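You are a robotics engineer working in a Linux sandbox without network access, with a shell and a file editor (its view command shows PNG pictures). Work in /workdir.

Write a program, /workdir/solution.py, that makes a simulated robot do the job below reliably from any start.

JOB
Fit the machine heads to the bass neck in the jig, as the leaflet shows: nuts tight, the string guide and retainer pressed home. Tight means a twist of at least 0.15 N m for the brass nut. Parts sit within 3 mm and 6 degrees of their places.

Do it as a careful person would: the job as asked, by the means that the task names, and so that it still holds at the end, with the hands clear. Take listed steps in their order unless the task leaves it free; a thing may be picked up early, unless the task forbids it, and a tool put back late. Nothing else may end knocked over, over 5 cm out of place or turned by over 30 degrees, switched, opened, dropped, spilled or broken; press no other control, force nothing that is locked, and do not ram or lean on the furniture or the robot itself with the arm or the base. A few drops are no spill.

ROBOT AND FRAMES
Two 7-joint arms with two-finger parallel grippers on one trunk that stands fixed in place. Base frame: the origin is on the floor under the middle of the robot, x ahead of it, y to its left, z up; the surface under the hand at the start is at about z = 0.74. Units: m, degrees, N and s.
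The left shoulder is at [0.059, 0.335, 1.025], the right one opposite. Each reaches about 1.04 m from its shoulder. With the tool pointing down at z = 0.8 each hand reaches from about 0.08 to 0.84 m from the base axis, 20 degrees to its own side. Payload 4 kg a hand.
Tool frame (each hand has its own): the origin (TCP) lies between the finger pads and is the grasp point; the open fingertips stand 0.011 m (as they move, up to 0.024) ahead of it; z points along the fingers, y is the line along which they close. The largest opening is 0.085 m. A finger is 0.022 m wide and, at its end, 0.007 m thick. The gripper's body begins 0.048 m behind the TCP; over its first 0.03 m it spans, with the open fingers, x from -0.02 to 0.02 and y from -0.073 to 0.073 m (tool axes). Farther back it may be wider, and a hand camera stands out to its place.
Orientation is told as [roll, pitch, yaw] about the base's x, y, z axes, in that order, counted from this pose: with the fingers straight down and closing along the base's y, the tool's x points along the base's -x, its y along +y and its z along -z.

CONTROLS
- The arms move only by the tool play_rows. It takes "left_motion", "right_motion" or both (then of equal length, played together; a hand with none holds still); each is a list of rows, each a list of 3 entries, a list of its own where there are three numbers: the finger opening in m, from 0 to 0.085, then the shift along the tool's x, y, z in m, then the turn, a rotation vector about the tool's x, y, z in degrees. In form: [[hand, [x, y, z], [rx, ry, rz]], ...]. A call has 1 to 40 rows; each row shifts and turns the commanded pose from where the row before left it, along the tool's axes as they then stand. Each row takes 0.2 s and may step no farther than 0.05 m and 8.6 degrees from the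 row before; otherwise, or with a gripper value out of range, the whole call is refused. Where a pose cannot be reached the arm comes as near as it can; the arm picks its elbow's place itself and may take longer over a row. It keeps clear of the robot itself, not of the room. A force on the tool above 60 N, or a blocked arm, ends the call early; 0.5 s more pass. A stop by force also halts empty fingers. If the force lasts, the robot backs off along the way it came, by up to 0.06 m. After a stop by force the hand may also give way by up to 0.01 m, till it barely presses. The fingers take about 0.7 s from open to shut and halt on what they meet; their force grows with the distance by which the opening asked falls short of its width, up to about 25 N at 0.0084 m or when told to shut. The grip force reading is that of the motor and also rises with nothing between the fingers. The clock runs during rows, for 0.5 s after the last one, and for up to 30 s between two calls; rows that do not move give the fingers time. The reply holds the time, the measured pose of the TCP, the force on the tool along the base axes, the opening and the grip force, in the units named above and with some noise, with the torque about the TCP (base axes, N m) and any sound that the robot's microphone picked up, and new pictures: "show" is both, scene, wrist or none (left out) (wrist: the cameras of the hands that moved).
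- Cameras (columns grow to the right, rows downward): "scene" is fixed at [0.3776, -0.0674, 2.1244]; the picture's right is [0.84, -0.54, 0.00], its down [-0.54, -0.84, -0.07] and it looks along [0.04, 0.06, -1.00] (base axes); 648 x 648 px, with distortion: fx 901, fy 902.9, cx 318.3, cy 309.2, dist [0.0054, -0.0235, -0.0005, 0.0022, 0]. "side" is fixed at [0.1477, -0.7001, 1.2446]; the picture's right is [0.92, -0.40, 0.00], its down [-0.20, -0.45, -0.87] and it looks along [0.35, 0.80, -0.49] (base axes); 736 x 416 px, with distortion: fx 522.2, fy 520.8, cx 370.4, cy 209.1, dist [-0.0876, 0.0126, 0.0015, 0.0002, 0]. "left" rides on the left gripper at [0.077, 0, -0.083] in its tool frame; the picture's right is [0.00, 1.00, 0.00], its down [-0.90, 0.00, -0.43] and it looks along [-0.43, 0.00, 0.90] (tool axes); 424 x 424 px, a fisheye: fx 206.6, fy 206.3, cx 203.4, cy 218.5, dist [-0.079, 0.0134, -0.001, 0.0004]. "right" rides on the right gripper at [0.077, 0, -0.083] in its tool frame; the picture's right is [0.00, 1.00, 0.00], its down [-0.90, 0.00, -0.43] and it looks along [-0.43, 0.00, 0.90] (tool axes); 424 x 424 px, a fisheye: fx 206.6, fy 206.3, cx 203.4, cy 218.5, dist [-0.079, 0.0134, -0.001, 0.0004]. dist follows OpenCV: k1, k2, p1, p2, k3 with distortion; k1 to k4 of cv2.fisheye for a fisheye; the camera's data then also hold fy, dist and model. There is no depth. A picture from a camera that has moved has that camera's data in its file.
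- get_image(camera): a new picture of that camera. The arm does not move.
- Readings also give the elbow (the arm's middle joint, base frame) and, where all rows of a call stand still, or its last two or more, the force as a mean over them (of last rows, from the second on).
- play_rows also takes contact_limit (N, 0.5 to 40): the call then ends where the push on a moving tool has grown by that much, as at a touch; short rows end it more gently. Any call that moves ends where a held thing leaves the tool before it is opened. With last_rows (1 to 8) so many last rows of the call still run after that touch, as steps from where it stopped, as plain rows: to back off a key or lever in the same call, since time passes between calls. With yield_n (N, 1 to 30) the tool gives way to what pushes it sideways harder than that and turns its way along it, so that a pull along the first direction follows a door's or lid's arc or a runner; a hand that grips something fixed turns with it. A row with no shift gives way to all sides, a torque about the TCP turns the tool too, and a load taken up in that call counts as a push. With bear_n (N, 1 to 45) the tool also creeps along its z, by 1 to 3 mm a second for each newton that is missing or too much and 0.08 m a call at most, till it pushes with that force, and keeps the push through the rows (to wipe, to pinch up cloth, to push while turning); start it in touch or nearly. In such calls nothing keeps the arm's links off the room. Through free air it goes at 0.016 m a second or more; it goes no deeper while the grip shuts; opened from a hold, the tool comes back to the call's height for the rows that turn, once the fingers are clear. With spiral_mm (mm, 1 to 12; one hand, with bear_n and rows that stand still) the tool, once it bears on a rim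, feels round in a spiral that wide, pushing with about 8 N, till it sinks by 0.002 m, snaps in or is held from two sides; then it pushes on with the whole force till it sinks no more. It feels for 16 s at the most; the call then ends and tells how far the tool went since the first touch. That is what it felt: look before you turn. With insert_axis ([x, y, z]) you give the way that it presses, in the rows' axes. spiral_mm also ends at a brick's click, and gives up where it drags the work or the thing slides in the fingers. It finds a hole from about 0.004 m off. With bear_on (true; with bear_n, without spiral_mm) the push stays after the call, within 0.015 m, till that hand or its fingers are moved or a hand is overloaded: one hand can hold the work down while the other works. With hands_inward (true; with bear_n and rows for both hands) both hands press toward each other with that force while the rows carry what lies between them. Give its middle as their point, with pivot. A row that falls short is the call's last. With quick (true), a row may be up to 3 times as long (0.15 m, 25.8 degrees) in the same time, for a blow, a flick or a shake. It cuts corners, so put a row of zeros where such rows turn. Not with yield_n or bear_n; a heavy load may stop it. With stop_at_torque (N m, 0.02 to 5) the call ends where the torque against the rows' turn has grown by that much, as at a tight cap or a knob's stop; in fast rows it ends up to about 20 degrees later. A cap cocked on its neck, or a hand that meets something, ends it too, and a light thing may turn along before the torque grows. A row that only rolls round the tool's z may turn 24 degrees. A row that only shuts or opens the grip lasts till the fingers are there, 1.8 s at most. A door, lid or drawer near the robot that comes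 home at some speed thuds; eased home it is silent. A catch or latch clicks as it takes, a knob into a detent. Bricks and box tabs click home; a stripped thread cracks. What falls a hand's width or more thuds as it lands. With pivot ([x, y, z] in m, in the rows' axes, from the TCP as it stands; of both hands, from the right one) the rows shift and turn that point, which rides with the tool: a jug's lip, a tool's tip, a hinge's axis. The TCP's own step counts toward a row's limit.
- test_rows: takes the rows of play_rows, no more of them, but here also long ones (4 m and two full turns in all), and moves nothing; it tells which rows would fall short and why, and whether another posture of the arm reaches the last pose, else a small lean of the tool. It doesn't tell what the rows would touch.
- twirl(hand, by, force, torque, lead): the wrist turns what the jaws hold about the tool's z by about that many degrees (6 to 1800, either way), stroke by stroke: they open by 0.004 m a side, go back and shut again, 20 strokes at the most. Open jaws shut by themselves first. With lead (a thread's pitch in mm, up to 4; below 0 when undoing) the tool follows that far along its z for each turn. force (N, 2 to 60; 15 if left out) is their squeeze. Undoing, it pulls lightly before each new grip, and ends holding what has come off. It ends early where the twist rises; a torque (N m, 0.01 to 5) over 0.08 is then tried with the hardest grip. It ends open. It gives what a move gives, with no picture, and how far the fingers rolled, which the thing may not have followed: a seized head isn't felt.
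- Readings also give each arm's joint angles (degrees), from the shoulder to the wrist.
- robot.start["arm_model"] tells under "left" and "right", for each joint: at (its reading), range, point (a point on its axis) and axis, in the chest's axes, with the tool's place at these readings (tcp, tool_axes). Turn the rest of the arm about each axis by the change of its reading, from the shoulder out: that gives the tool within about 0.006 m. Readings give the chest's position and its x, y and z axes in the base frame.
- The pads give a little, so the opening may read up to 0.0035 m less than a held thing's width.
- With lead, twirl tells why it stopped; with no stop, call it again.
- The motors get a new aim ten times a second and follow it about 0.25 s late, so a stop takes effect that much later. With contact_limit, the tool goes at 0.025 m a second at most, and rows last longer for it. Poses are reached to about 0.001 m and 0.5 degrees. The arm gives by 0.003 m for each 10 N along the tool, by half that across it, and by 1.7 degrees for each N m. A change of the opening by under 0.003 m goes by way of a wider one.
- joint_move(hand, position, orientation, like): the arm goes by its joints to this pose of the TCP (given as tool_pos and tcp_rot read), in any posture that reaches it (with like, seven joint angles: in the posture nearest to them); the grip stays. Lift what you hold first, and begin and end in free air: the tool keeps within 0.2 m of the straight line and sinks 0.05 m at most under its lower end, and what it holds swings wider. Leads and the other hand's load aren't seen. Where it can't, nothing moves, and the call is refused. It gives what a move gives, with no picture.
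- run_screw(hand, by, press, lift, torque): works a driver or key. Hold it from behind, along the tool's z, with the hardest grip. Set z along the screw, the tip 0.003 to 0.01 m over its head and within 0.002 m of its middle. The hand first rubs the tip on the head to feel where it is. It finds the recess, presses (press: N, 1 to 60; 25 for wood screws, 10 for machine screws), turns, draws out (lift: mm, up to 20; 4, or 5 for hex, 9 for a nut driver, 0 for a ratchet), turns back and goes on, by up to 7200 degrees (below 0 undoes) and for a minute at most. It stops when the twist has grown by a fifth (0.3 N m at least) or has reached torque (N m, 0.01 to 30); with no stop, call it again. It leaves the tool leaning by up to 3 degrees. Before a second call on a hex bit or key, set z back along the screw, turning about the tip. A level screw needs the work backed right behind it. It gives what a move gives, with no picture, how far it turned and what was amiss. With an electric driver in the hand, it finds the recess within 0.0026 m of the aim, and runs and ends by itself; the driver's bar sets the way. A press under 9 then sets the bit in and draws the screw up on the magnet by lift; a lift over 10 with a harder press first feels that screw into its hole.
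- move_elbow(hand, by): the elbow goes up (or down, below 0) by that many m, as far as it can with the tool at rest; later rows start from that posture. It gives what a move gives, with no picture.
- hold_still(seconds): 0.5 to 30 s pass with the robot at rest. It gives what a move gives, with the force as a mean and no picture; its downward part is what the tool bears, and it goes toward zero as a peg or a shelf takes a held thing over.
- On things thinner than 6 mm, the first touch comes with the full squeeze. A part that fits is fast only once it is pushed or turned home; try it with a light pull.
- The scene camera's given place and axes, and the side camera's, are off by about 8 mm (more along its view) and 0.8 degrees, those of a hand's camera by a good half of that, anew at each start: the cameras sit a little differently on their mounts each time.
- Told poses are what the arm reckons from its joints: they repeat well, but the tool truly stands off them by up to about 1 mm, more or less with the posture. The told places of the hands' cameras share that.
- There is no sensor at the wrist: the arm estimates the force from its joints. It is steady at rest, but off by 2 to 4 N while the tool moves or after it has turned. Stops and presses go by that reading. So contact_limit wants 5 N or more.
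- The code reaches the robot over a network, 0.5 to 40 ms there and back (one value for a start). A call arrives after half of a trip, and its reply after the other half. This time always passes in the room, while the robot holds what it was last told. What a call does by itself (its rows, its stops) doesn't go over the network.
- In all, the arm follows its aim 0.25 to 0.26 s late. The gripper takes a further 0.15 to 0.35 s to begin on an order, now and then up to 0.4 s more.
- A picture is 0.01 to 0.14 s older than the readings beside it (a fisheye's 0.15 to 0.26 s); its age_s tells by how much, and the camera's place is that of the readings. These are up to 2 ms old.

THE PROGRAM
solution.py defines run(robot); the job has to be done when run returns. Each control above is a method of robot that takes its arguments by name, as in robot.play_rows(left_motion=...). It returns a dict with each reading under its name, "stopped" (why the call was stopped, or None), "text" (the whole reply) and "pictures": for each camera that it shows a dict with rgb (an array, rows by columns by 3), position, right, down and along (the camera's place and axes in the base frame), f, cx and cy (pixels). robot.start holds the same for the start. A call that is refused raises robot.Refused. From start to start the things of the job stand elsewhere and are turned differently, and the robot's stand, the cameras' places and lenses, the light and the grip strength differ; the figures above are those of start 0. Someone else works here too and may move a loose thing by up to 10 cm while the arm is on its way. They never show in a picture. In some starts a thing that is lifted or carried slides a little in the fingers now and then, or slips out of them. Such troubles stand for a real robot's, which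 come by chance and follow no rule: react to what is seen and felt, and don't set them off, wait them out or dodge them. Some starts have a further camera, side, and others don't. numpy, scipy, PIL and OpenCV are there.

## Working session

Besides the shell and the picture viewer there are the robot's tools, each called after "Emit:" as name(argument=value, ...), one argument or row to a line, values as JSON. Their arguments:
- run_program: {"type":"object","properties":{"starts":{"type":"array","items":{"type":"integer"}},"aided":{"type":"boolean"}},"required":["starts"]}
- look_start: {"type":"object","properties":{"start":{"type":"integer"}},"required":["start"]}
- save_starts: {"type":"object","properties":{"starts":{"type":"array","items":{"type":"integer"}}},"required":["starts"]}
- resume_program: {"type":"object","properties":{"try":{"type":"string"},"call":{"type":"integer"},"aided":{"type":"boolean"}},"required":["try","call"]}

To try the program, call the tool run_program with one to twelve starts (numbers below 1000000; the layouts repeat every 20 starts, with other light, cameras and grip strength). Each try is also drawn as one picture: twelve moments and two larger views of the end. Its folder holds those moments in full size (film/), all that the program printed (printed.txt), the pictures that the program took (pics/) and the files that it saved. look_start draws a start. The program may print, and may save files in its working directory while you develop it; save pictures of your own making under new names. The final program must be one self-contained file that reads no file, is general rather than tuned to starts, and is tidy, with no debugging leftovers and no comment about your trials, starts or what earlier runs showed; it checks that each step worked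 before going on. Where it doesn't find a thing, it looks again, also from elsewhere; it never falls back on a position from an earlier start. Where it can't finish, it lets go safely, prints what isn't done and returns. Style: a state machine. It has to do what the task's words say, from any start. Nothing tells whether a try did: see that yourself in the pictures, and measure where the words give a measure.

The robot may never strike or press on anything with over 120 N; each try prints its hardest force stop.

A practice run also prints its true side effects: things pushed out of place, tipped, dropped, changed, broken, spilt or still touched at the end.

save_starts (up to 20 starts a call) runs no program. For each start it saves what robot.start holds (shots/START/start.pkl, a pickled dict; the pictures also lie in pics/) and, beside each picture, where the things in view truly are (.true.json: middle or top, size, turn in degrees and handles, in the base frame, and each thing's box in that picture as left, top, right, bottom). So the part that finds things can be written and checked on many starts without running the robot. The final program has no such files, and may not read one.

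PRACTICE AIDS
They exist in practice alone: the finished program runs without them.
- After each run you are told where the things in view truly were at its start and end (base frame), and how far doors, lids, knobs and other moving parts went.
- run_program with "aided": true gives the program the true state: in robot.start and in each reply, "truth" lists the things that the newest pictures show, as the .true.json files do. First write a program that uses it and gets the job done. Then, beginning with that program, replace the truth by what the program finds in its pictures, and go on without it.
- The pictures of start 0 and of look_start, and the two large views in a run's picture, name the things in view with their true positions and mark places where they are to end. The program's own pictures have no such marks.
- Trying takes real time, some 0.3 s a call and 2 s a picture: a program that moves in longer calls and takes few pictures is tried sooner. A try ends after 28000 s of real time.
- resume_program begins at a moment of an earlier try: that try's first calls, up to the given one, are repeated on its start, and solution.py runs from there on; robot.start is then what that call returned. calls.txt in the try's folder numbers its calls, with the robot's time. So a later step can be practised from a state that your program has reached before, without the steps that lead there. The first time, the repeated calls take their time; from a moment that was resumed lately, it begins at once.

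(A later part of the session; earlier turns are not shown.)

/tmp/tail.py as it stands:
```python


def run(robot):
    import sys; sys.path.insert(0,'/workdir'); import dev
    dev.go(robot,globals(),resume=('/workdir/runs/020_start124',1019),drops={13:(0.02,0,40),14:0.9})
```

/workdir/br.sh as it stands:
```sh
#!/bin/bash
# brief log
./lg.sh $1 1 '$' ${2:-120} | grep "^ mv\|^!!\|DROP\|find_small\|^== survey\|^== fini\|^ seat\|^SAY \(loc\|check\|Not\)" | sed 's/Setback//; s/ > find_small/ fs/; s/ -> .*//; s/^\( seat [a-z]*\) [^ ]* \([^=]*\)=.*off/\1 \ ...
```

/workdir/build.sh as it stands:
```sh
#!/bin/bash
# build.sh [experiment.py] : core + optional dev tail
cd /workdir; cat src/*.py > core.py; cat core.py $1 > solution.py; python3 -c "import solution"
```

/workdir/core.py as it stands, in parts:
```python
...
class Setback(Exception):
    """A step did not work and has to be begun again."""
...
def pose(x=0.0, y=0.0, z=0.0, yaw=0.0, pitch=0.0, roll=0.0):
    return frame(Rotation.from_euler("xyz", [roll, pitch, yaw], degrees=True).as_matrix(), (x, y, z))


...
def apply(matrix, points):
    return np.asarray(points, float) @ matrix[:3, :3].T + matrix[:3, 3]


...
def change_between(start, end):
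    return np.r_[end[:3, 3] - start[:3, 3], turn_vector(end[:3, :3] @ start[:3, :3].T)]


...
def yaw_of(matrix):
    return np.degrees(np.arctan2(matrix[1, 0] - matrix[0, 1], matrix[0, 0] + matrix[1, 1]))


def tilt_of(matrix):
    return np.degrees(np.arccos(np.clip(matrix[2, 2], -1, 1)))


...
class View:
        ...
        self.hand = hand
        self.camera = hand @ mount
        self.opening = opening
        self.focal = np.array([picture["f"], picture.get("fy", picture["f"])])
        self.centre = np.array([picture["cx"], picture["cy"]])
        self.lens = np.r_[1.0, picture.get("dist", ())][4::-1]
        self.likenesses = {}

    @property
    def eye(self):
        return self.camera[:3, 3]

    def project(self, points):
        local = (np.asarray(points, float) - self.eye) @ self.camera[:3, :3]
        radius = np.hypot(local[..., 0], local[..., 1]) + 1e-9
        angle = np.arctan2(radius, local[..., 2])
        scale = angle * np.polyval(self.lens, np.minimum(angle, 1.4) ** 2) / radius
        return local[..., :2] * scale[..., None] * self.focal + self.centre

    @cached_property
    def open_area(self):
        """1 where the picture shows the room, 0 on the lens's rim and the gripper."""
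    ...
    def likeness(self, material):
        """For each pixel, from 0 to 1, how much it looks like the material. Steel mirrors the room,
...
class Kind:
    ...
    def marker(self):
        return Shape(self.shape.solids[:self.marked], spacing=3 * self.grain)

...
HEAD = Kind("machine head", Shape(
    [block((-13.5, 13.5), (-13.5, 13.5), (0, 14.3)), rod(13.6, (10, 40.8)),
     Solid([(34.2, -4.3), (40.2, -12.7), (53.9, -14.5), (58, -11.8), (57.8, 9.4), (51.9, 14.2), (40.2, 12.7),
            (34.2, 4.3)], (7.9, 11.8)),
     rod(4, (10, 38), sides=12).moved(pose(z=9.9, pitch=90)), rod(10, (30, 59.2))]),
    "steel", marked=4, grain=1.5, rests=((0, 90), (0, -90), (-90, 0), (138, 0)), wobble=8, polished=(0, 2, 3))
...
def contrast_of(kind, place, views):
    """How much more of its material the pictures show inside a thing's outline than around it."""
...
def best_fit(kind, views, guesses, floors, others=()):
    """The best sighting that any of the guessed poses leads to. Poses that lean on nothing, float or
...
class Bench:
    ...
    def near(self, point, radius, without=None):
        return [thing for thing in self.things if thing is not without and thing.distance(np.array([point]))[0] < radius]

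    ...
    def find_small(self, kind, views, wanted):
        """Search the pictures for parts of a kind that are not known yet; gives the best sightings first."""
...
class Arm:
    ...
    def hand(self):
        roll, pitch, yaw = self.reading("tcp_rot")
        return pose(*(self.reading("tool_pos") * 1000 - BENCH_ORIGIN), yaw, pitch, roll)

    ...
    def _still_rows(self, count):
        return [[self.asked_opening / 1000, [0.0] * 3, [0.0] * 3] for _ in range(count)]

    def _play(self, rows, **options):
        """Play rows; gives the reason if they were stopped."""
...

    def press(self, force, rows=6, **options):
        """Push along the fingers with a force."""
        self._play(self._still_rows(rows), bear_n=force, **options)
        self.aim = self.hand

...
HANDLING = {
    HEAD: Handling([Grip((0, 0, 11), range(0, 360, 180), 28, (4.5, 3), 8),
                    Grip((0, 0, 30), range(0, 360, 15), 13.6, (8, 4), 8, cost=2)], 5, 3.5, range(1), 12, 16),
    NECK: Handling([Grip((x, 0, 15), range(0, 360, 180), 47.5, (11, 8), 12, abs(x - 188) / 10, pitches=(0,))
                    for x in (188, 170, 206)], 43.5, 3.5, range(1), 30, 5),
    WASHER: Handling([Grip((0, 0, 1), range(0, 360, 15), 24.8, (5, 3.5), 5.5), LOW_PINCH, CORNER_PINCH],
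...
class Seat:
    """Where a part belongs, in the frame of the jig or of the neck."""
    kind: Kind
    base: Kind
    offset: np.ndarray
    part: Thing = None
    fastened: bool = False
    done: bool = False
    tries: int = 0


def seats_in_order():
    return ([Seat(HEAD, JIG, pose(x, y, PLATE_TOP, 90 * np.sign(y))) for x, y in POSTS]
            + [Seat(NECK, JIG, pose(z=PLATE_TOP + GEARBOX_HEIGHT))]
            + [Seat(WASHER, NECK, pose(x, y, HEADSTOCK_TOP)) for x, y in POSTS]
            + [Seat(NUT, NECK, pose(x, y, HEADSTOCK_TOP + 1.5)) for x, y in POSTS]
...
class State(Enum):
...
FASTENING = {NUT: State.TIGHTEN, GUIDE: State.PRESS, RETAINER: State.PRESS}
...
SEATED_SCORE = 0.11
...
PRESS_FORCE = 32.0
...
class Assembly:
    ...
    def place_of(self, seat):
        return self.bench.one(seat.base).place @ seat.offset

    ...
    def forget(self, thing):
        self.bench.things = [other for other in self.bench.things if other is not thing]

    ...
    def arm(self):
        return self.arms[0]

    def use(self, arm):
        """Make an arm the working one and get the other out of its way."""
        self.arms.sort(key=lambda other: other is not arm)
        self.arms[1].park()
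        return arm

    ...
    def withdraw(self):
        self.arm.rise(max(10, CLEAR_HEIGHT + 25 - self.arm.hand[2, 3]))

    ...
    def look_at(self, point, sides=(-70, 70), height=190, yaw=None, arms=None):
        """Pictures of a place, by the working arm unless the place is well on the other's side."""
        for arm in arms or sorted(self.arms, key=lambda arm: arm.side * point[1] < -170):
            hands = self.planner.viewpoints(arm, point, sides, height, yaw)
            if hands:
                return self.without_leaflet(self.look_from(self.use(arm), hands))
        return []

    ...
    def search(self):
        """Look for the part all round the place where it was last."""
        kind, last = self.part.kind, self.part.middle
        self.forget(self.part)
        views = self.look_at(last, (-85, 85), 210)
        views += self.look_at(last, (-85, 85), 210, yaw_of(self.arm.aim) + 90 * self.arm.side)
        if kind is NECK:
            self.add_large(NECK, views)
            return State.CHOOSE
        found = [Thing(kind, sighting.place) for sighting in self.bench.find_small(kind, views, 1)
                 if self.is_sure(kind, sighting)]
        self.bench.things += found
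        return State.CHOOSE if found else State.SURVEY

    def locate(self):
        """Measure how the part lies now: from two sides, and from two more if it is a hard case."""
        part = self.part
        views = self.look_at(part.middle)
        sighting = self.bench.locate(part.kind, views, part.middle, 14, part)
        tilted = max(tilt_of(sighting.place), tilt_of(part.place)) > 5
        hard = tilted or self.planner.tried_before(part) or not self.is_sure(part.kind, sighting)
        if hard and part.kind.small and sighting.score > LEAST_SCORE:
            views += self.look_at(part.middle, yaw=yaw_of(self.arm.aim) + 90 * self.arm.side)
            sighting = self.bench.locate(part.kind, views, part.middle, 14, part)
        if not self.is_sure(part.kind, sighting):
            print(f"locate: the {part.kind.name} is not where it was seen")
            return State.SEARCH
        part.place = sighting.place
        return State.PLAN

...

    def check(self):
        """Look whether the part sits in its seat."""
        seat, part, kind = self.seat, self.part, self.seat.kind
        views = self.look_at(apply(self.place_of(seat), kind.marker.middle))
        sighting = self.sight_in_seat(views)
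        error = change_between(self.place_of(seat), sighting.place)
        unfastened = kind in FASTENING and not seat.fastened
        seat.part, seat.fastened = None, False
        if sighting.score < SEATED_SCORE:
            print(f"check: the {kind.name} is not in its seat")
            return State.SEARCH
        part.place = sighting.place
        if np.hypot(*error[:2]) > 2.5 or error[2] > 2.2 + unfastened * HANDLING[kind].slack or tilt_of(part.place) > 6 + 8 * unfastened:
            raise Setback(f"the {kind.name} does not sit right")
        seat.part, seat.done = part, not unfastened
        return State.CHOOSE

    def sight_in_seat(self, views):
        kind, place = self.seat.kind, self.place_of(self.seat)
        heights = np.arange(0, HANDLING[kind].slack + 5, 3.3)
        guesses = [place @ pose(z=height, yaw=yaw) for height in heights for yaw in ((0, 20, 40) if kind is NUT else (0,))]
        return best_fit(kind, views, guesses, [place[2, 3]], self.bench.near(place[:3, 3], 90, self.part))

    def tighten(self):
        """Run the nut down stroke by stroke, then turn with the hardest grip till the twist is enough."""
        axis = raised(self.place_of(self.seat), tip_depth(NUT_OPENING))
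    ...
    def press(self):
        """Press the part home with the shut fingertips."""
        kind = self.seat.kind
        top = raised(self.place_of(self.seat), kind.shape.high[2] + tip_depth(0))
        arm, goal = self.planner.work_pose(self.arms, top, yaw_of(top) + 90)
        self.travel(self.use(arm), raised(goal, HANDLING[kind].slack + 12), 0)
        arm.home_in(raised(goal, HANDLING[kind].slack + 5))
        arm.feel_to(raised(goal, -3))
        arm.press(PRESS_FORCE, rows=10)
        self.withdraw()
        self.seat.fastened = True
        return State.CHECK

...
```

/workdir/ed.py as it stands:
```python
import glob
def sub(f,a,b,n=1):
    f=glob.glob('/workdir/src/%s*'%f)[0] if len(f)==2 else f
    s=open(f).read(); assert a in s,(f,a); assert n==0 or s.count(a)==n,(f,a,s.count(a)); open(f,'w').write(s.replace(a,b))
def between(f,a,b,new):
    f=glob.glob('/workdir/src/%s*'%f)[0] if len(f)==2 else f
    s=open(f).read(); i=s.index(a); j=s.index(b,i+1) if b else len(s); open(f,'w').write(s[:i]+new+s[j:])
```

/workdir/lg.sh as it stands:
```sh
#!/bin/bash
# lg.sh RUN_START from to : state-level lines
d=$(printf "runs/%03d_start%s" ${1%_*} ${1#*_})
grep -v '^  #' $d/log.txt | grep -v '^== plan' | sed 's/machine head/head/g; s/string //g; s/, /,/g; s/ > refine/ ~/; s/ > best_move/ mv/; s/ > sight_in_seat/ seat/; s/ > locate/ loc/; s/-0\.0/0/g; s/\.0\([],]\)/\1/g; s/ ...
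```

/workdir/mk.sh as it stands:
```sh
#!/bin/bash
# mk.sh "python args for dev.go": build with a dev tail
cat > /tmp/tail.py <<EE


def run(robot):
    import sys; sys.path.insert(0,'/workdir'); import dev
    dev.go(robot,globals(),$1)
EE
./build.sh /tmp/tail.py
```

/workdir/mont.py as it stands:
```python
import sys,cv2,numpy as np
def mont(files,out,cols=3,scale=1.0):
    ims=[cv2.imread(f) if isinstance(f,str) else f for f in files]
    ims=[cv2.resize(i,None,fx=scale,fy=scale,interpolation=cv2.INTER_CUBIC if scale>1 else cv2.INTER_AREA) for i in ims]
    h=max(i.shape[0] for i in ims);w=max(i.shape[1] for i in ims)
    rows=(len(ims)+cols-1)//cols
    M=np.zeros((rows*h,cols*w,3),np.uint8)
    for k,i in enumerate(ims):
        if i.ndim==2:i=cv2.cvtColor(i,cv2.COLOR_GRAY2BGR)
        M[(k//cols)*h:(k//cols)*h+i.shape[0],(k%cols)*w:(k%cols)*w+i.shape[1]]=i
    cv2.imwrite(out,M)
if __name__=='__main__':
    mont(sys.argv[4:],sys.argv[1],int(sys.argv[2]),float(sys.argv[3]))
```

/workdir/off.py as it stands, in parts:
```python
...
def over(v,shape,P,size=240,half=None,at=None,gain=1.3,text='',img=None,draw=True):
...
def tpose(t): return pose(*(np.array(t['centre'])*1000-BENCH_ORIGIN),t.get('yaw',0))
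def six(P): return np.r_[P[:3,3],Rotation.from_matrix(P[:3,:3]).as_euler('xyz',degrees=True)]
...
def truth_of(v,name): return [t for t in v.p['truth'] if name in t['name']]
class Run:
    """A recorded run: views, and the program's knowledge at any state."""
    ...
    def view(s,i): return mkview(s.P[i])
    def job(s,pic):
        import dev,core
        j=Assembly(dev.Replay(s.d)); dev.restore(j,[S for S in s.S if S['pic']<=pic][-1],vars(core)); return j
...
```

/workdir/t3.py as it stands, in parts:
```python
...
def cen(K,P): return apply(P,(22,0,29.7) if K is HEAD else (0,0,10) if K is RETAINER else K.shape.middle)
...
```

```bash
cd /workdir && for r in 028_start124 020_start116 020_start127 019_start102; do grep " press/" runs/$r/log.txt | grep -v "home_in\|move" | sed 's/ q\[.*\] e[0-9]*//' | cut -c1-150; echo; done
```

```text
  #86 1757s l press/feel_to [10, 6.0] p[434.3,-65.0,81.6] r[-0.2,-0.1,119.3] w0.0/32 F[0,-1,1] M-0.01 heard: snap TOUCH
  #87 1760s l press/press [10, 32.0] p[434.6,-65.4,81.3] r[-0.2,0.3,119.2] w0.0/32 F[-10,8,32] M-0.06
  #88 1761s l press/withdraw/rise [3] p[434.1,-65.4,88.4] r[-0.2,0.2,119.3] w0.0/34 F[-1,-1,-2] M-0.09
  #149 1840s l press/feel_to [12, 6.0] p[434.9,-37.7,84.7] r[0.2,0.4,119.4] w0.0/31 F[0,1,0] M-0.04 TOUCH
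  #150 1843s l press/press [10, 32.0] p[435.5,-38.0,78.2] r[0.1,0.2,119.4] w0.0/32 F[-6,6,31] M-0.05 heard: snap
  #151 1844s l press/withdraw/rise [3] p[434.4,-37.2,87.9] r[0.2,0.0,119.4] w0.0/26 F[1,-2,-1] M-0.07

  #1077 1688s l press/feel_to [10, 6.0] p[433.1,35.6,81.5] r[-0.1,-0.1,119.0] w0.0/32 F[0,0,2] M-0.02 heard: snap TOUCH
  #1078 1690s l press/press [10, 32.0] p[433.4,35.5,81.1] r[0.0,0.3,119.4] w0.0/32 F[-6,4,32] M-0.06
  #1079 1691s l press/withdraw/rise [3] p[432.5,35.9,91.4] r[-0.1,-0.1,119.5] w0.0/34 F[-2,1,0] M-0.12
  #1110 1736s l press/feel_to [12, 6.0] p[432.9,63.2,83.8] r[-0.1,-0.3,119.2] w0.0/34 F[1,1,-1] M-0.08 TOUCH
  #1111 1738s l press/press [10, 32.0] p[433.3,63.5,78.3] r[0.2,0.1,119.1] w0.0/32 F[-9,5,32] M0.0 heard: snap
  #1112 1739s l press/withdraw/rise [3] p[432.9,63.4,90.3] r[0.1,0.1,119.1] w0.0/34 F[-1,2,-3] M-0.1

  #992 1632s l press/feel_to [10, 6.0] p[434.9,-66.6,81.6] r[0.2,0.0,119.6] w0.0/12 F[0,2,0] M0.09 heard: snap TOUCH
  #993 1635s l press/press [10, 32.0] p[435.2,-66.6,81.3] r[0.4,0.3,119.6] w0.0/12 F[-8,8,31] M0.01
  #994 1636s l press/withdraw/rise [3] p[435.1,-66.2,88.4] r[0.2,0.0,119.6] w0.0/16 F[0,1,-1] M-0.02
  #1045 1713s r press/feel_to [12, 6.0] p[435.1,-37.2,83.6] r[-0.1,-0.1,-120.5] w0.0/16 F[0,0,3] M0.05 TOUCH
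  #1046 1716s r press/press [10, 32.0] p[435.2,-37.1,78.2] r[0.4,0.1,-120.6] w0.0/12 F[-5,-5,32] M-0.02 heard: snap
  #1047 1717s r press/withdraw/rise [3] p[435.2,-38.6,91.8] r[0.4,0.1,-120.7] w0.0/16 F[-2,0,0] M-0.03

  #1006 1628s l press/feel_to [10, 6.0] p[434.1,34.5,81.4] r[0.1,0.2,119.9] w0.0/27 F[0,0,0] M0.0 heard: snap TOUCH
  #1007 1630s l press/press [10, 32.0] p[434.4,34.1,81.1] r[0.2,0.1,119.4] w0.0/27 F[-8,5,32] M0.04
  #1008 1632s l press/withdraw/rise [3] p[434.1,34.8,91.0] r[0.2,0.1,119.4] w0.0/27 F[0,0,-1] M-0.28
  #1037 1670s l press/feel_to [12, 6.0] p[433.7,62.7,83.7] r[0.0,-0.2,119.8] w0.0/30 F[-1,0,-2] M0.1 TOUCH
  #1038 1673s l press/press [10, 32.0] p[433.9,62.2,78.2] r[0.1,-0.1,119.8] w0.0/27 F[-9,5,32] M-0.04 heard: snap
  #1039 1674s l press/withdraw/rise [3] p[433.7,62.4,91.1] r[0.0,-0.1,119.7] w0.0/30 F[-1,0,-4] M-0.12
```

```bash
cd /workdir && cat off.py sh.py rt.py tv.py
```

```text
import os; os.environ['OPENBLAS_NUM_THREADS']='1'
from core import *
import pickle,time
from sh import load, rundir
from mont import mont
np.set_printoptions(precision=2,suppress=True,linewidth=220)
RUNS=[104,105,107,110,111,113,115,117,118,119]
def mkview(p,mount=None,offset=None):
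    c=p['cam']
    r=p['read']; ro,pi,ya=r[c+'_tcp_rot']; H=pose(*(np.array(r[c+'_tool_pos'])*1000-BENCH_ORIGIN),ya,pi,ro); w=r[c+'_grip_width']*1000
    if mount is None: mount=p.get('mount',inverse(H)@told_camera_pose(p))
    H[:3,3]+=p.get('offset',0) if offset is None else offset
    v=View(p,H,mount,w)
    v.p=p; v.tag=p['tag']; v.cam=c; v.mount=mount; return v
def bgr(im): return np.clip(im[...,::-1],0,255).astype(np.uint8).copy()
def label(im,t): cv2.putText(im,str(t),(2,12),0,0.42,(0,255,255),1); return im
def ortho(v,P,x,y,res,z,grid=20):
    X,Y=np.meshgrid(np.arange(x[0],x[1],res),np.arange(y[1],y[0],-res))
    im=bgr(sample(v.rgb,v.project(apply(P,np.stack([X,Y,0*X+z],-1))),cv2.INTER_CUBIC))
    for a in range(int(np.ceil(x[0]/grid))*grid,int(x[1]),grid):
        c=int((a-x[0])/res); cv2.putText(im,str(a),(c-8,10),0,0.3,(255,255,0))
        for b in range(int(np.ceil(y[0]/grid))*grid,int(y[1]),grid): cv2.circle(im,(c,int((y[1]-b)/res)),1,(255,255,0),-1)
    return im
def over(v,shape,P,size=240,half=None,at=None,gain=1.3,text='',img=None,draw=True):
    idx,ol,_=shape.edges_seen_from(apply(inverse(P),v.eye)); u=v.project(apply(P,shape.points[idx]))
    c=(u.min(0)+u.max(0))/2 if at is None else v.project(apply(P,at))
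    h=half or (u.max(0)-u.min(0)).max()/2*1.25+6; k=size/(2*h)
    M=np.array([[-k,0,size/2+k*c[0]],[0,-k,size/2+k*c[1]]])
    im=bgr(cv2.warpAffine((v.rgb if img is None else img).astype(np.float32),M,(size,size),flags=cv2.INTER_CUBIC)*gain)
    if draw:
        for q,o in zip(u@M[:,:2].T+M[:,2],ol): cv2.circle(im,tuple(np.round(q).astype(int)),1 if k>7 else 0,(0,255,0) if o else (255,255,0),-1)
    return label(im,text)
def tpose(t): return pose(*(np.array(t['centre'])*1000-BENCH_ORIGIN),t.get('yaw',0))
def six(P): return np.r_[P[:3,3],Rotation.from_matrix(P[:3,:3]).as_euler('xyz',degrees=True)]
def views(s):
    C=pickle.load(open('/workdir/v/cal.pkl','rb'))[s]
    return [mkview(p,C[p['cam']][1]) for p in load('14_%d'%s)],C['left'][0]
def truth_of(v,name): return [t for t in v.p['truth'] if name in t['name']]
class Run:
    """A recorded run: views, and the program's knowledge at any state."""
    def __init__(s,run):
        import dev
        s.d=rundir(run); s.P=load(run); s.S=dev.states(s.d)
    def view(s,i): return mkview(s.P[i])
    def job(s,pic):
        import dev,core
        j=Assembly(dev.Replay(s.d)); dev.restore(j,[S for S in s.S if S['pic']<=pic][-1],vars(core)); return j
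    def views(s,idx): return s.job(idx[0]).without_leaflet([s.view(i) for i in idx])
import sys,pickle,cv2,glob,os
from mont import mont
def rundir(run):
    run=str(run)
    if '_' in run: a,b=run.split('_'); return f'/workdir/runs/{int(a):03d}_start{b}'
    return sorted(glob.glob(f'/workdir/runs/{int(run):03d}_*'))[0]
def load(run):
    f=open(rundir(run)+'/shots.pkl','rb'); out=[]
    while True:
        try: o=pickle.load(f)
        except EOFError: return out
        if isinstance(o,dict) and 'rgb' in o and o['rgb'].ndim<3: o['rgb']=cv2.imdecode(o['rgb'],1)
        out+=o if isinstance(o,list) else [o]
if __name__=='__main__':
    S=load(sys.argv[1]); cols=int(sys.argv[2]); sc=float(sys.argv[3])
    idx=eval(sys.argv[4]) if len(sys.argv)>4 else range(len(S))
    ims=[]
    for i in idx:
        if i>=len(S): break
        im=S[i]['rgb'][:,:,::-1]
        if S[i]['model']=='fisheye': im=im[::-1,::-1]
        im=im.copy(); cv2.putText(im,f"{i} {S[i].get('tag','')}",(2,12),0,0.4,(0,255,255),1); ims.append(im)
    mont(ims,sys.argv[5] if len(sys.argv)>5 else '/workdir/v/a.png',cols,sc)
"""Replay every locate/search/survey/check of the named kind in recorded runs against the truth."""
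from off import *
from t3 import cen
import sys,warnings; warnings.simplefilter('ignore')
K=[k for k in HANDLING if sys.argv[1] in k.name][0]
for r in sys.argv[2:]:
    R=Run(r); print(r,end=': ')
    for a,b in zip(R.S,R.S[1:]):
        if b['pic']==a['pic'] or a['state'] not in('locate','search','survey','check','pick'): continue
        if a['state']!='survey' and (a['part'] is None or a['things'][a['part']][0]!=K.name): continue
        import dev,core
        j=Assembly(dev.Replay(R.d)); dev.restore(j,b if a['state']=='survey' else a,vars(core)); V=j.without_leaflet([R.view(i) for i in range(a['pic'],b['pic'])])
        T=list({tuple(t['centre']):t for v in V for t in v.p['truth'] if t['name'].endswith(K.name)}.values())
        if a['state']=='locate': F=[j.bench.locate(K,V,j.part.middle,14,j.part)]
        elif a['state']=='pick': F=[refine(K,j.part.place,V,(0.7,0.7,0,0,0,2),3,j.bench.near(j.part.middle,70,j.part))]
        elif a['state']=='check': F=[j.sight_in_seat(V)]
        else:
            for t in ([j.part] if a['state']=='search' else [t for t in j.loose_parts() if t.kind is K]): j.forget(t)
            F=j.bench.find_small(K,V,j.missing(K)+1)
        o=[]
        for f in F:
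            t=min(T,key=lambda t:np.linalg.norm(tpose(t)[:3,3]-cen(K,f.place)),default=dict(centre=[0,0,0],tilt=0)); e=np.linalg.norm(tpose(t)[:3,3]-cen(K,f.place))
            o.append('%.2f'%f.score+('' if e<2 and abs(tilt_of(f.place)-t['tilt'])<5 else '(e%.0f t%.0f/%d)'%(e,tilt_of(f.place),t['tilt'])))
        print(a['state'][:3]+str(a['pic']),*o,end=' | ',flush=True)
    print(); del R
from smoke import *
def topview(things,c,half=90,size=540,extra=(),text=''):
    im=np.full((size,size,3),40,np.uint8); k=size/2/half
    px=lambda P:np.stack([size/2-(P[...,1]-c[1])*k,size/2-(P[...,0]-c[0])*k],-1)
    col={'nut':(0,200,255),'neck':(80,140,200),'jig':(60,100,140),'cradle':(50,70,100),'machine head':(220,220,220)}
    for t in list(things)+list(extra):
        for s in t.kind.shape.solids:
            h=cv2.convexHull(np.int32(np.clip(px(apply(t.place,s.rims)),-3000,3000).reshape(-1,2))); cv2.polylines(im,[h],True,(0,255,0) if t in extra else col.get(t.kind.name,(255,150,150)),1)
    return label(im,text)
if __name__=='__main__':
  ims=[]
  for k in (8,19):
    m=Mock(k); j=m.job=Dry(m); j.k=k; j.out=[]
    def stop(t):
        if 'no room' in t: raise KeyboardInterrupt
    core.print=stop
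    try: j.run()
    except KeyboardInterrupt: pass
    p=j.part; print(k,j.out,p.kind.name,six(p.place),j.obstacle and (j.obstacle.kind.name,six(j.obstacle.place)))
    ar=j.bench.near(p.middle,60,p)
    for o in ar: print('   ',o.kind.name,six(o.place),round(o.gap_to(p),1),j.planner.pick_cost(p,j.arms,[x for x in ar if x is not o]))
    print(j.planner.pick_cost(p,j.arms,ar))
    ims.append(topview(j.bench.things,p.middle,text=k))
  cv2.imwrite('v/a.png',np.hstack(ims))
```

```bash
cd /workdir && cat > /tmp/e.py <<'EOF'
from ed import *
between('70','    def check(self):','    def sight_in_seat','''    def check(self):
        """Look whether the part sits in its seat: from two sides, and from two more if it does not seem to."""
        seat, part = self.seat, self.part
        middle = apply(self.place_of(seat), part.kind.marker.middle)
        views = self.look_at(middle)
        sighting = self.sight_in_seat(views)
        if not self.sits_right(sighting):
            sighting = self.sight_in_seat(views + self.look_at(middle, yaw=self.crosswise))
        if self.sits_right(sighting):
            part.place, seat.part, seat.done = sighting.place, part, not seat.awaits_fastening
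            return State.CHOOSE
        seat.part, seat.fastened = None, False
        if sighting.score < SEATED_SCORE:
            print(f"check: the {part.kind.name} is not in its seat")
            return State.SEARCH
        part.place = sighting.place
        raise Setback(f"the {part.kind.name} does not sit right")

    def sits_right(self, sighting):
        error = change_between(self.place_of(self.seat), sighting.place)
        height, tilt = (2.2 + HANDLING[self.seat.kind].slack, 14) if self.seat.awaits_fastening else (2.2, 6)
        return (sighting.score > SEATED_SCORE and np.hypot(*error[:2]) < 2.7 and error[2] < height
                and tilt_of(sighting.place) < tilt)

''')
sub('70','''    tries: int = 0

''','''    tries: int = 0

    @property
    def awaits_fastening(self):
        return self.kind in FASTENING and not self.fastened

''')
sub('70','''    def use(self, arm):''','''    @property
    def crosswise(self):
        """The yaw for a second pair of pictures, a quarter turn from the first."""
        return yaw_of(self.arm.aim) + 90 * self.arm.side

    def use(self, arm):''')
sub('70','210, yaw_of(self.arm.aim) + 90 * self.arm.side)','210, self.crosswise)')
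sub('70','yaw=yaw_of(self.arm.aim) + 90 * self.arm.side)','yaw=self.crosswise)')
sub('70','''        arm.press(PRESS_FORCE, rows=10)
        self.withdraw()
        self.seat.fastened = True
''','''        arm.press(PRESS_FORCE)
        self.seat.fastened = arm.hand[2, 3] < goal[2, 3] + 1.5
        self.withdraw()
''')
sub('70','"""Press the part home with the shut fingertips."""','"""Press the part home with the shut fingertips, and feel whether it is down."""')
sub('50','''    def press(self, force, rows=6, **options):
        """Push along the fingers with a force."""
        self._play(self._still_rows(rows), bear_n=force, **options)''','''    def press(self, force):
        """Push along the fingers with a force."""
        self._play(self._still_rows(10), bear_n=force)''')
EOF
python3 - < /tmp/e.py; ./mk.sh "resume=('/workdir/runs/020_start124',63),drops={0:(0.3,25),1:(0.6,0,25),2:0.8,3:0.9},until=4"
```

```text
(no output)
```

Emit:
resume_program(
  try="020_start124",
  call=63,
  aided=true,
)

```text
start 124: the program ran to its end; ended at 843 s after 391 calls; force stops 0; side effects: none; picture: runs/029_start124/film.png
truly, at the start (base frame, m): machine head middle [0.626, 0.258, 0.77], turned -8.0 degrees; machine head middle [0.366, 0.298, 0.77], turned 24.0 degrees; machine head middle [0.397, 0.21, 0.77], turned 94.0 degrees; machine head middle [0.502, 0.153, 0.77], turned -38.0 degrees; bass neck middle [0.292, -0.154, 0.774], turned -90.0 degrees; washer middle [0.558, -0.134, 0.758], turned -93.0 degrees; washer middle [0.555, -0.188, 0.758], turned -93.0 degrees; washer middle [0.552, -0.242, 0.758], turned -93.0 degrees; washer middle [0.549, -0.296, 0.758], turned -93.0 degrees; brass nut middle [0.52, -0.08, 0.744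], turned 104.0 degrees; brass nut middle [0.227, -0.095, 0.744], turned -142.0 degrees; brass nut middle [0.372, 0.038, 0.75], turned 164.0 degrees; brass nut middle [0.464, -0.153, 0.751], turned -136.0 degrees; white string guide middle [0.304, 0.132, 0.745], turned 33.0 degrees; black string retainer middle [0.439, -0.397, 0.75], turned 145.0 degrees; green parts board middle [0.531, -0.253, 0.748], turned -93.0 degrees
truly, at the end (base frame, m): machine head middle [0.389, 0.001, 0.782], turned -90.0 degrees; machine head middle [0.353, 0.051, 0.774], turned -62.0 degrees; machine head middle [0.481, 0.065, 0.782], turned 90.0 degrees; machine head middle [0.481, 0.001, 0.782], turned 90.0 degrees; bass neck middle [0.292, -0.154, 0.774], turned -90.0 degrees; washer middle [0.558, -0.134, 0.758], turned -93.0 degrees; washer middle [0.555, -0.188, 0.758], turned -93.0 degrees; washer middle [0.552, -0.242, 0.758], turned -93.0 degrees; washer middle [0.549, -0.296, 0.758], turned -93.0 degrees; brass nut middle [0.52, -0.08, 0.744], turned 104.0 degrees; brass nut middle [0.227, -0.095, 0.744], turned -142.0 degrees; brass nut middle [0.408, 0.179, 0.744], turned -119.0 degrees; brass nut middle [0.464, -0.153, 0.751], turned -136.0 degrees; white string guide middle [0.304, 0.132, 0.745], turned 33.0 degrees; black string retainer middle [0.439, -0.397, 0.75], turned 145.0 degrees; black power plug middle [0.412, 0.526, 0.746], turned -90.0 degrees
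done 3 of 15; setbacks 4
```

```bash
cd /workdir && ./br.sh 29_124 150
```

```text
 mv right cost 0.8/1.1 w28/44 [515.8,169.4,30,-128.6,0]
SAY TEST DROP
!! fit ('the head is not in the fingers')
 fs head [471.1,159,0,19.3,0] 0.43=0.74*0.58 err[-0.1,0.2,-0.3] t0
 mv left cost 0.7/0.7 w28/44 [471.2,158.6,30,19.7,0]
 seat head 0.42 [-0.1,-0.4,0,0,0,0]
 mv left cost 0.1/0.1 w28/44 [375,208.9,30.1,3.8,0]
SAY TEST DROP
!! fit ('the head is not in the fingers')
 fs head [404.1,141.6,14.5,105,90] 0.33=0.64*0.51 err[3.1,0.5,3.5] t102
 mv left cost 3.5/17.0 w14/30 [433.3,149.5,26.1,-164.8,2.6]
 fs head [469.9,242.3,15.3,2.3,102.1] 0.34=0.70*0.61 err[0.2,-0.6,-1.3] t102
 mv right cost 11.2/17.1 w14/30 [470.4,198.2,23.4,-88.9,57.7]
!! pick ('the head is no longer between the fingers')
 mv left cost 5.7/10.0 w14/30 [470.6,200,32,90.2,30]
 fs head [469.5,212.6,0,3,0] 0.42=0.73*0.57 err[0.4,-0.2,-0.3] t0
 mv left cost 0.1/0.1 w28/44 [469.5,212.6,30,-176.8,0]
 seat head 0.38 [0,-1,0,0,0,0.6]
 mv left cost 4.1/6.4 w21/34 [363.4,40,32.2,13.9,15.2]
 fs nut [407.6,178.3,0,120.8,0] 0.65=0.73*0.89 err[-0.4,-0.7,0] t0
 mv left cost 0.1/0.4 w28/44 [356.1,317.5,30,115.1,0]
SAY TEST DROP
!! fit ('the head is not in the fingers')
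 fs head
== survey head2 head #237 pic69 518s
 fs head
 mv left cost 0.1/0.2 w28/44 [630.3,279.4,30.1,80.7,0]
 seat head 0.38 [-0.2,0.6,0,0,0,0.2]
== survey head3 None #297 pic90 635s
 fs head
== survey head3 None #328 pic105 677s
 fs head
== survey head3 None #359 pic120 745s
 fs head
== finish head3 None #390 pic135 815s
SAY Not done: head,neck,washer,washer,washer,washer,nut,nut,nut,nut,guide,retainer.
```

```bash
cd /workdir && ./lg.sh 29_124 1 '$' 150 | sed -n '22,62p;88,100p'; python3 - <<'EOF'
from off import *
R=Run('29_124')
ims=[]
for i in (65,66,67,68):
    v=R.view(i); T=[t for t in truth_of(v,'head') if abs(t['centre'][0]-0.353)<0.01]; print(T)
    ims.append(over(v,HEAD.shape,tpose(T[0]),size=400,half=70,at=(0,0,0),draw=False,text=i))
cv2.imwrite('v/a.png',np.vstack([np.hstack(ims[:2]),np.hstack(ims[2:])]))
EOF
```

```text
== check head0 head #47 pic13 190s
 seat head [459.2,0.7,12,0,0] 0.42=0.70*0.61 err[0.2,-0.3,-0.3] t0 off[-0.1,-0.4,0,0,0,0]
== locate head1 head #51 pic15 194s
 loc head [375,208.9,0,3.8,0] 0.37=0.76*0.48 err[0,0.4,-0.3] t0
 mv left cost 0.1/0.1 w28/44 [375,208.9,30.1,3.8,0] -> [459.3,65.1,45.5,0,0]
== pick head1 head #55 pic17 199s
 ~ head [375,208.4,0,3.9,0] 0.40=0.64*0.64 err[0,0,-0.3] t0 d[0,-0.5,0,0,0,0.1]
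== fit head1 head #66 pic18 215s
SAY TEST DROP
!! fit Setback('the head is not in the fingers')
SAY fit: the head is not in the fingers
== recover head1 head #69 pic18 221s
== search head1 head #72 pic18 224s
 > find_small head [404.1,141.6,14.5,105,90] 0.33=0.64*0.51 err[3.1,0.5,3.5] t102
== locate head1 head #80 pic22 235s
 loc head [401.9,141.6,16.2,106.8,101.5] 0.32=0.72*0.53 err[0.1,0.7,-0.3] t102
 loc head [401.8,141.1,16.3,106.5,102.7] 0.33=0.72*0.54 err[-0.1,0,-0.8] t102
 mv left cost 3.5/17.0 w14/30 [433.3,149.5,26.1,-164.8,2.6] -> [469.4,209.3,27.6,89.8,2.6]
== pick head1 head #88 pic26 249s
 ~ head [402.2,141.3,16.3,106.7,102.7] 0.35=0.58*0.61 err[0.3,0.3,-0.8] t102 d[0.4,0.2,0,0,0,0.2]
== set_aside head1 head #96 pic27 266s
== search head1 head #100 pic27 278s
 > find_small head [469.9,242.3,15.3,2.3,102.1] 0.34=0.70*0.61 err[0.2,-0.6,-1.3] t102
== locate head1 head #108 pic31 288s
 loc head [469.8,241.8,15.6,1.8,100.6] 0.36=0.71*0.60 err[0.2,-1.1,-0.5] t102
 loc head [470.2,242.3,15.8,1.9,102.6] 0.33=0.73*0.57 err[0.5,-0.5,-1.3] t102
 mv right cost 11.2/17.1 w14/30 [470.4,198.2,23.4,-88.9,57.7] -> [465.9,202.4,41.4,-30,45]
== pick head1 head #116 pic35 299s
 ~ head [470.6,242.7,15.8,1.7,102.6] 0.00=0.00*0.43 err[0.8,-0.2,-1.3] t102 d[0.4,0.3,0,0,0,-0.2]
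!! pick Setback('the head is no longer between the fingers')
SAY pick: the head is no longer between the fingers
== recover head1 head #119 pic36 315s
== locate head1 head #121 pic36 317s
 loc head [470.4,240.1,14.5,0.3,90] 0.31=0.63*0.49 err[0.5,-3.5,3.5] t102
 loc head [470.5,240.1,14.5,0.2,90] 0.30=0.62*0.48 err[0.6,-3.5,3.5] t102
 mv left cost 5.7/10.0 w14/30 [470.6,200,32,90.2,30] -> [469.8,230.6,40.1,90,60]
== pick head1 head #130 pic40 335s
 ~ head [470.6,240.3,14.5,0.1,90] 0.29=0.61*0.47 err[0.7,-3.4,3.5] t102 d[0.1,0.2,0,0,0,-0.1]
== set_aside head1 head #139 pic41 356s
== search head1 head #143 pic41 367s
 > find_small head [469.5,212.6,0,3,0] 0.42=0.73*0.57 err[0.4,-0.2,-0.3] t0
== fit head2 head #223 pic65 499s
SAY TEST DROP
!! fit Setback('the head is not in the fingers')
SAY fit: the head is not in the fingers
== recover head2 head #226 pic65 505s
== search head2 head #229 pic65 508s
 > find_small head
== survey head2 head #237 pic69 518s
 ~ leaflet [603,-106.4,-0.4,-0.2,0] 0.17=0.35*0.48 d[-0.6,-3.9,0,0,0,0.2]
 loc neck [290.3,24.9,22,-89.5,0] 0.60=0.74*0.81 err[-0.1,1.6,0.5] t0
 loc head [629.3,279.2,0,-98.5,0] 0.49=0.74*0.66 err[0,-0.5,-0.3] t0
 loc guide [303.3,131.4,0,32.8,0] 0.44=0.58*0.76 err[-0.7,-0.6,0.2] t0
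 loc washer [552.4,-241.6,17,12.8,0] 0.63=0.74*0.86 err[0.4,0.4,0] t0
[{'name': 'machine head', 'centre': [0.353, 0.051, 0.774], 'size': [0.029, 0.072, 0.06], 'yaw': -62.0, 'tilt': 21, 'foot_top_z': [0.732, 0.815]}]
[{'name': 'machine head', 'centre': [0.353, 0.051, 0.774], 'size': [0.029, 0.072, 0.06], 'yaw': -62.0, 'tilt': 21, 'foot_top_z': [0.732, 0.815]}]
[{'name': 'machine head', 'centre': [0.353, 0.051, 0.774], 'size': [0.029, 0.072, 0.06], 'yaw': -62.0, 'tilt': 21, 'foot_top_z': [0.732, 0.815]}]
[{'name': 'machine head', 'centre': [0.353, 0.051, 0.774], 'size': [0.029, 0.072, 0.06], 'yaw': -62.0, 'tilt': 21, 'foot_top_z': [0.732, 0.815]}]
```

View /workdir/v/a.png

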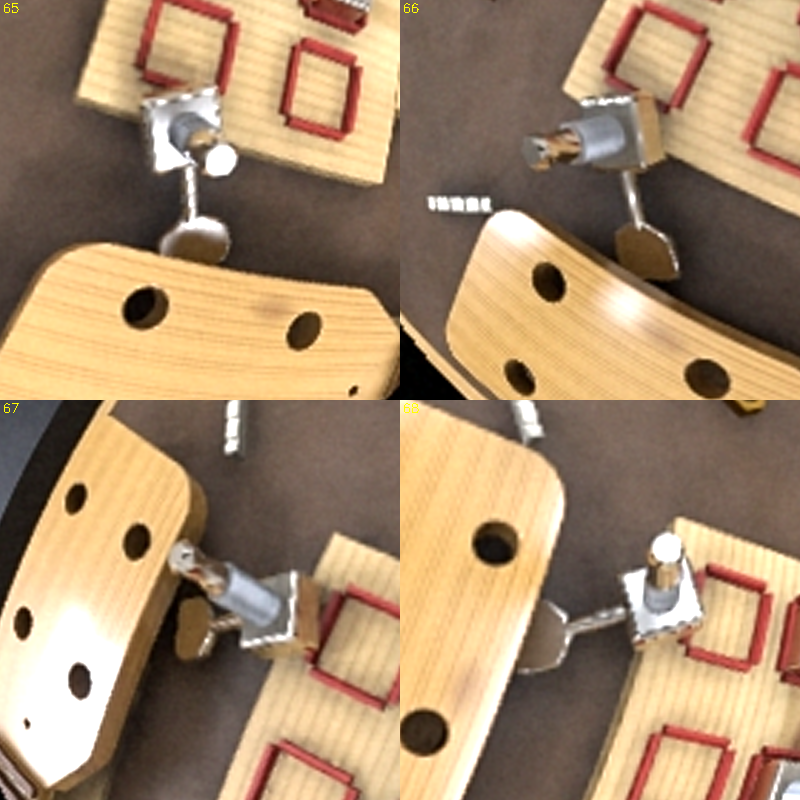

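```bash
cd /workdir && grep -h "head" runs/0{14,15,19,20}*/log.txt | grep -o " t[0-9]*$" | sort | uniq -c; cat t3.py | grep -A6 "def cen"; cat > /tmp/s.py <<'EOF'
from off import *
from t3 import cen
R=Run('29_124'); j=R.job(65); j.forget(j.part); V=R.views([65,66,67,68])
T=np.array([353,51,34.])
def show(f): return '%s %.2f=%.2f*%.2f*%.2f e%.1f'%(six(f.place).round(),f.score,f.contrast,f.match,f.belief,np.linalg.norm(cen(HEAD,f.place)-T))
loc=j.bench.locate
def L(k,v,c,*a):
    t=time.time(); f=loc(k,v,c,*a); print(c.round(),show(f),'%.1fs'%(time.time()-t)); return f
j.bench.locate=L
j.bench.find_small(HEAD,V,1)
HEAD.leans=((22,0),(-25,0),(0,28),(0,-28),(0,58),(0,-58),(-58,0)); del HEAD.attitudes
print(); j.bench.find_small(HEAD,V,1)
EOF
python3 - < /tmp/s.py
```

```text
     74  t0
     12  t90
def cen(K,P): return apply(P,(22,0,29.7) if K is HEAD else (0,0,10) if K is RETAINER else K.shape.middle)
def build(s,verbose=False):
    V,J=views(s); vs=[v for v in V if v.tag in('survey','calib','over')]; B=Bench(); B.things.append(Thing(JIG,J))
    B.things.append(Thing(LEAFLET,B.find_large(LEAFLET,V[:3]).place)); [v.leave_out(B.one(LEAFLET)) for v in vs]
    for K,fl in((BOARD,(0,)),(NECK,(0,22))): B.things.append(Thing(K,B.find_large(K,vs).place))
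    b=B.one(BOARD); b.place=max((b.place,b.place@pose(yaw=180)),key=lambda p:sum(contrast_of(WASHER,p@r,vs) for r in RIBS))
    B.things.append(Thing(CRADLE,pose(*B.one(NECK).place[:2,3],0,yaw_of(B.one(NECK).place))))
[798. 351.  10.] [798. 351.  10.   0.   0.   0.] 0.00=0.00*0.00*1.00 e555.1 0.0s
[366.  57.  10.] [381.  71.  26.  90.   0. -27.] 0.11=0.36*0.30*1.00 e38.5 2.0s
[798. 435.  10.] [798. 435.  10.   0.   0.   0.] 0.00=0.00*0.00*1.00 e604.6 0.0s
[ 459. -273.   10.] [ 467. -249.   14.  -90.   -0.  176.] 0.06=0.29*0.29*0.70 e341.2 0.7s
[492.  -3.  10.] [459.   1.  12.  -0.  -0.  -0.] 0.44=0.72*0.62*1.00 e137.9 1.2s
[408. 570.  10.] [408. 570.  10.   0.   0.   0.] 0.00=0.00*0.00*1.00 e524.7 0.0s
[408. 483.  10.] [408. 483.  10.   0.   0.   0.] 0.00=0.00*0.00*1.00 e438.8 0.0s
[ 666. -363.   10.] [ 666. -363.   10.    0.    0.    0.] 0.00=0.00*0.00*1.00 e532.6 0.0s
[408. 444.  10.] [408. 444.  10.   0.   0.   0.] 0.00=0.00*0.00*1.00 e400.5 0.0s
[ 567. -192.   10.] [ 567. -192.   10.    0.    0.    0.] 0.00=0.00*0.00*1.00 e338.8 0.0s
[ 561. -306.   10.] [ 561. -306.   10.    0.    0.    0.] 0.00=0.00*0.00*1.00 e424.7 0.0s
[525. 339.  10.] [525. 339.  10.   0.   0.   0.] 0.00=0.00*0.00*1.00 e347.3 0.0s
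[ 564. -249.   10.] [ 564. -249.   10.    0.    0.    0.] 0.00=0.00*0.00*1.00 e379.9 0.0s
[591. 339.  10.] [591. 339.  10.   0.   0.   0.] 0.00=0.00*0.00*1.00 e388.0 0.0s
[429. 360.  10.] [429. 360.  10.   0.   0.   0.] 0.00=0.00*0.00*1.00 e324.2 0.0s
[ 318. -123.   10.] [ 335. -121.   36.  -90.    0.   80.] 0.08=0.30*0.36*0.70 e151.4 0.6s
[ 324. -174.   10.] [ 324. -174.   10.    0.    0.    0.] 0.00=0.00*0.00*1.00 e225.2 0.0s
[261. 459.  10.] [261. 459.  10.   0.   0.   0.] 0.00=0.00*0.00*1.00 e414.0 0.0s

[798. 351.  10.] [798. 351.  10.   0.   0.   0.] 0.00=0.00*0.00*1.00 e555.1 0.0s
[366.  57.  10.] [ 379.   63.   12.    1.   18. -170.] 0.11=0.34*0.40*0.85 e8.2 3.9s
[798. 435.  10.] [798. 435.  10.   0.   0.   0.] 0.00=0.00*0.00*1.00 e604.6 0.0s
[ 459. -273.   10.] [ 462. -243.   18.  -29.   -0.  177.] 0.08=0.30*0.28*1.00 e318.8 1.3s
[492.  -3.  10.] [459.   1.  12.  -0.  -0.  -0.] 0.44=0.72*0.62*1.00 e137.9 2.5s
[408. 570.  10.] [408. 570.  10.   0.   0.   0.] 0.00=0.00*0.00*1.00 e524.7 0.0s
[408. 483.  10.] [408. 483.  10.   0.   0.   0.] 0.00=0.00*0.00*1.00 e438.8 0.0s
[ 666. -363.   10.] [ 666. -363.   10.    0.    0.    0.] 0.00=0.00*0.00*1.00 e532.6 0.0s
[408. 444.  10.] [408. 444.  10.   0.   0.   0.] 0.00=0.00*0.00*1.00 e400.5 0.0s
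[ 567. -192.   10.] [ 567. -192.   10.    0.    0.    0.] 0.00=0.00*0.00*1.00 e338.8 0.0s
[ 561. -306.   10.] [ 561. -306.   10.    0.    0.    0.] 0.00=0.00*0.00*1.00 e424.7 0.0s
[525. 339.  10.] [525. 339.  10.   0.   0.   0.] 0.00=0.00*0.00*1.00 e347.3 0.0s
[ 564. -249.   10.] [ 564. -249.   10.    0.    0.    0.] 0.00=0.00*0.00*1.00 e379.9 0.0s
[591. 339.  10.] [591. 339.  10.   0.   0.   0.] 0.00=0.00*0.00*1.00 e388.0 0.0s
[429. 360.  10.] [429. 360.  10.   0.   0.   0.] 0.00=0.00*0.00*1.00 e324.2 0.0s
[ 318. -123.   10.] [ 322. -115.    5.   26.   -1.  -90.] 0.08=0.24*0.47*0.70 e192.1 1.1s
[ 324. -174.   10.] [ 324. -174.   10.    0.    0.    0.] 0.00=0.00*0.00*1.00 e225.2 0.0s
[261. 459.  10.] [261. 459.  10.   0.   0.   0.] 0.00=0.00*0.00*1.00 e414.0 0.0s
```

```bash
cd /workdir && cat > /tmp/s.py <<'EOF'
from off import *
from t3 import cen
R=Run('29_124'); j=R.job(65); j.forget(j.part); V=R.views([65,66,67,68])
T=np.array([353,51,34.])
def show(f): return '%s %.2f=%.2f*%.2f*%.2f e%.1f'%(six(f.place).round(),f.score,f.contrast,f.match,f.belief,np.linalg.norm(cen(HEAD,f.place)-T))
P=pose(380.5,65.6,14.2,-152,21); O=j.bench.near(P[:3,3],60)
f=best_fit(HEAD,V,[P],[0,12],O); print(show(f),[round(contrast_of(HEAD,f.place,[v]),2) for v in V])
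a=[over(v,HEAD.shape,f.place,size=300) for v in V]; b=[over(v,HEAD.shape,f.place,size=300,img=np.dstack([v.likeness('steel')*190]*3)) for v in V]
cv2.imwrite('v/a.png',np.vstack([np.hstack(a),np.hstack(b)]))
EOF
python3 - < /tmp/s.py
```

```text
[ 381.   61.   13.   10.   18. -150.] 0.16=0.32*0.51*1.00 e0.9 [0.32, 0.3, 0.3, 0.36]
```

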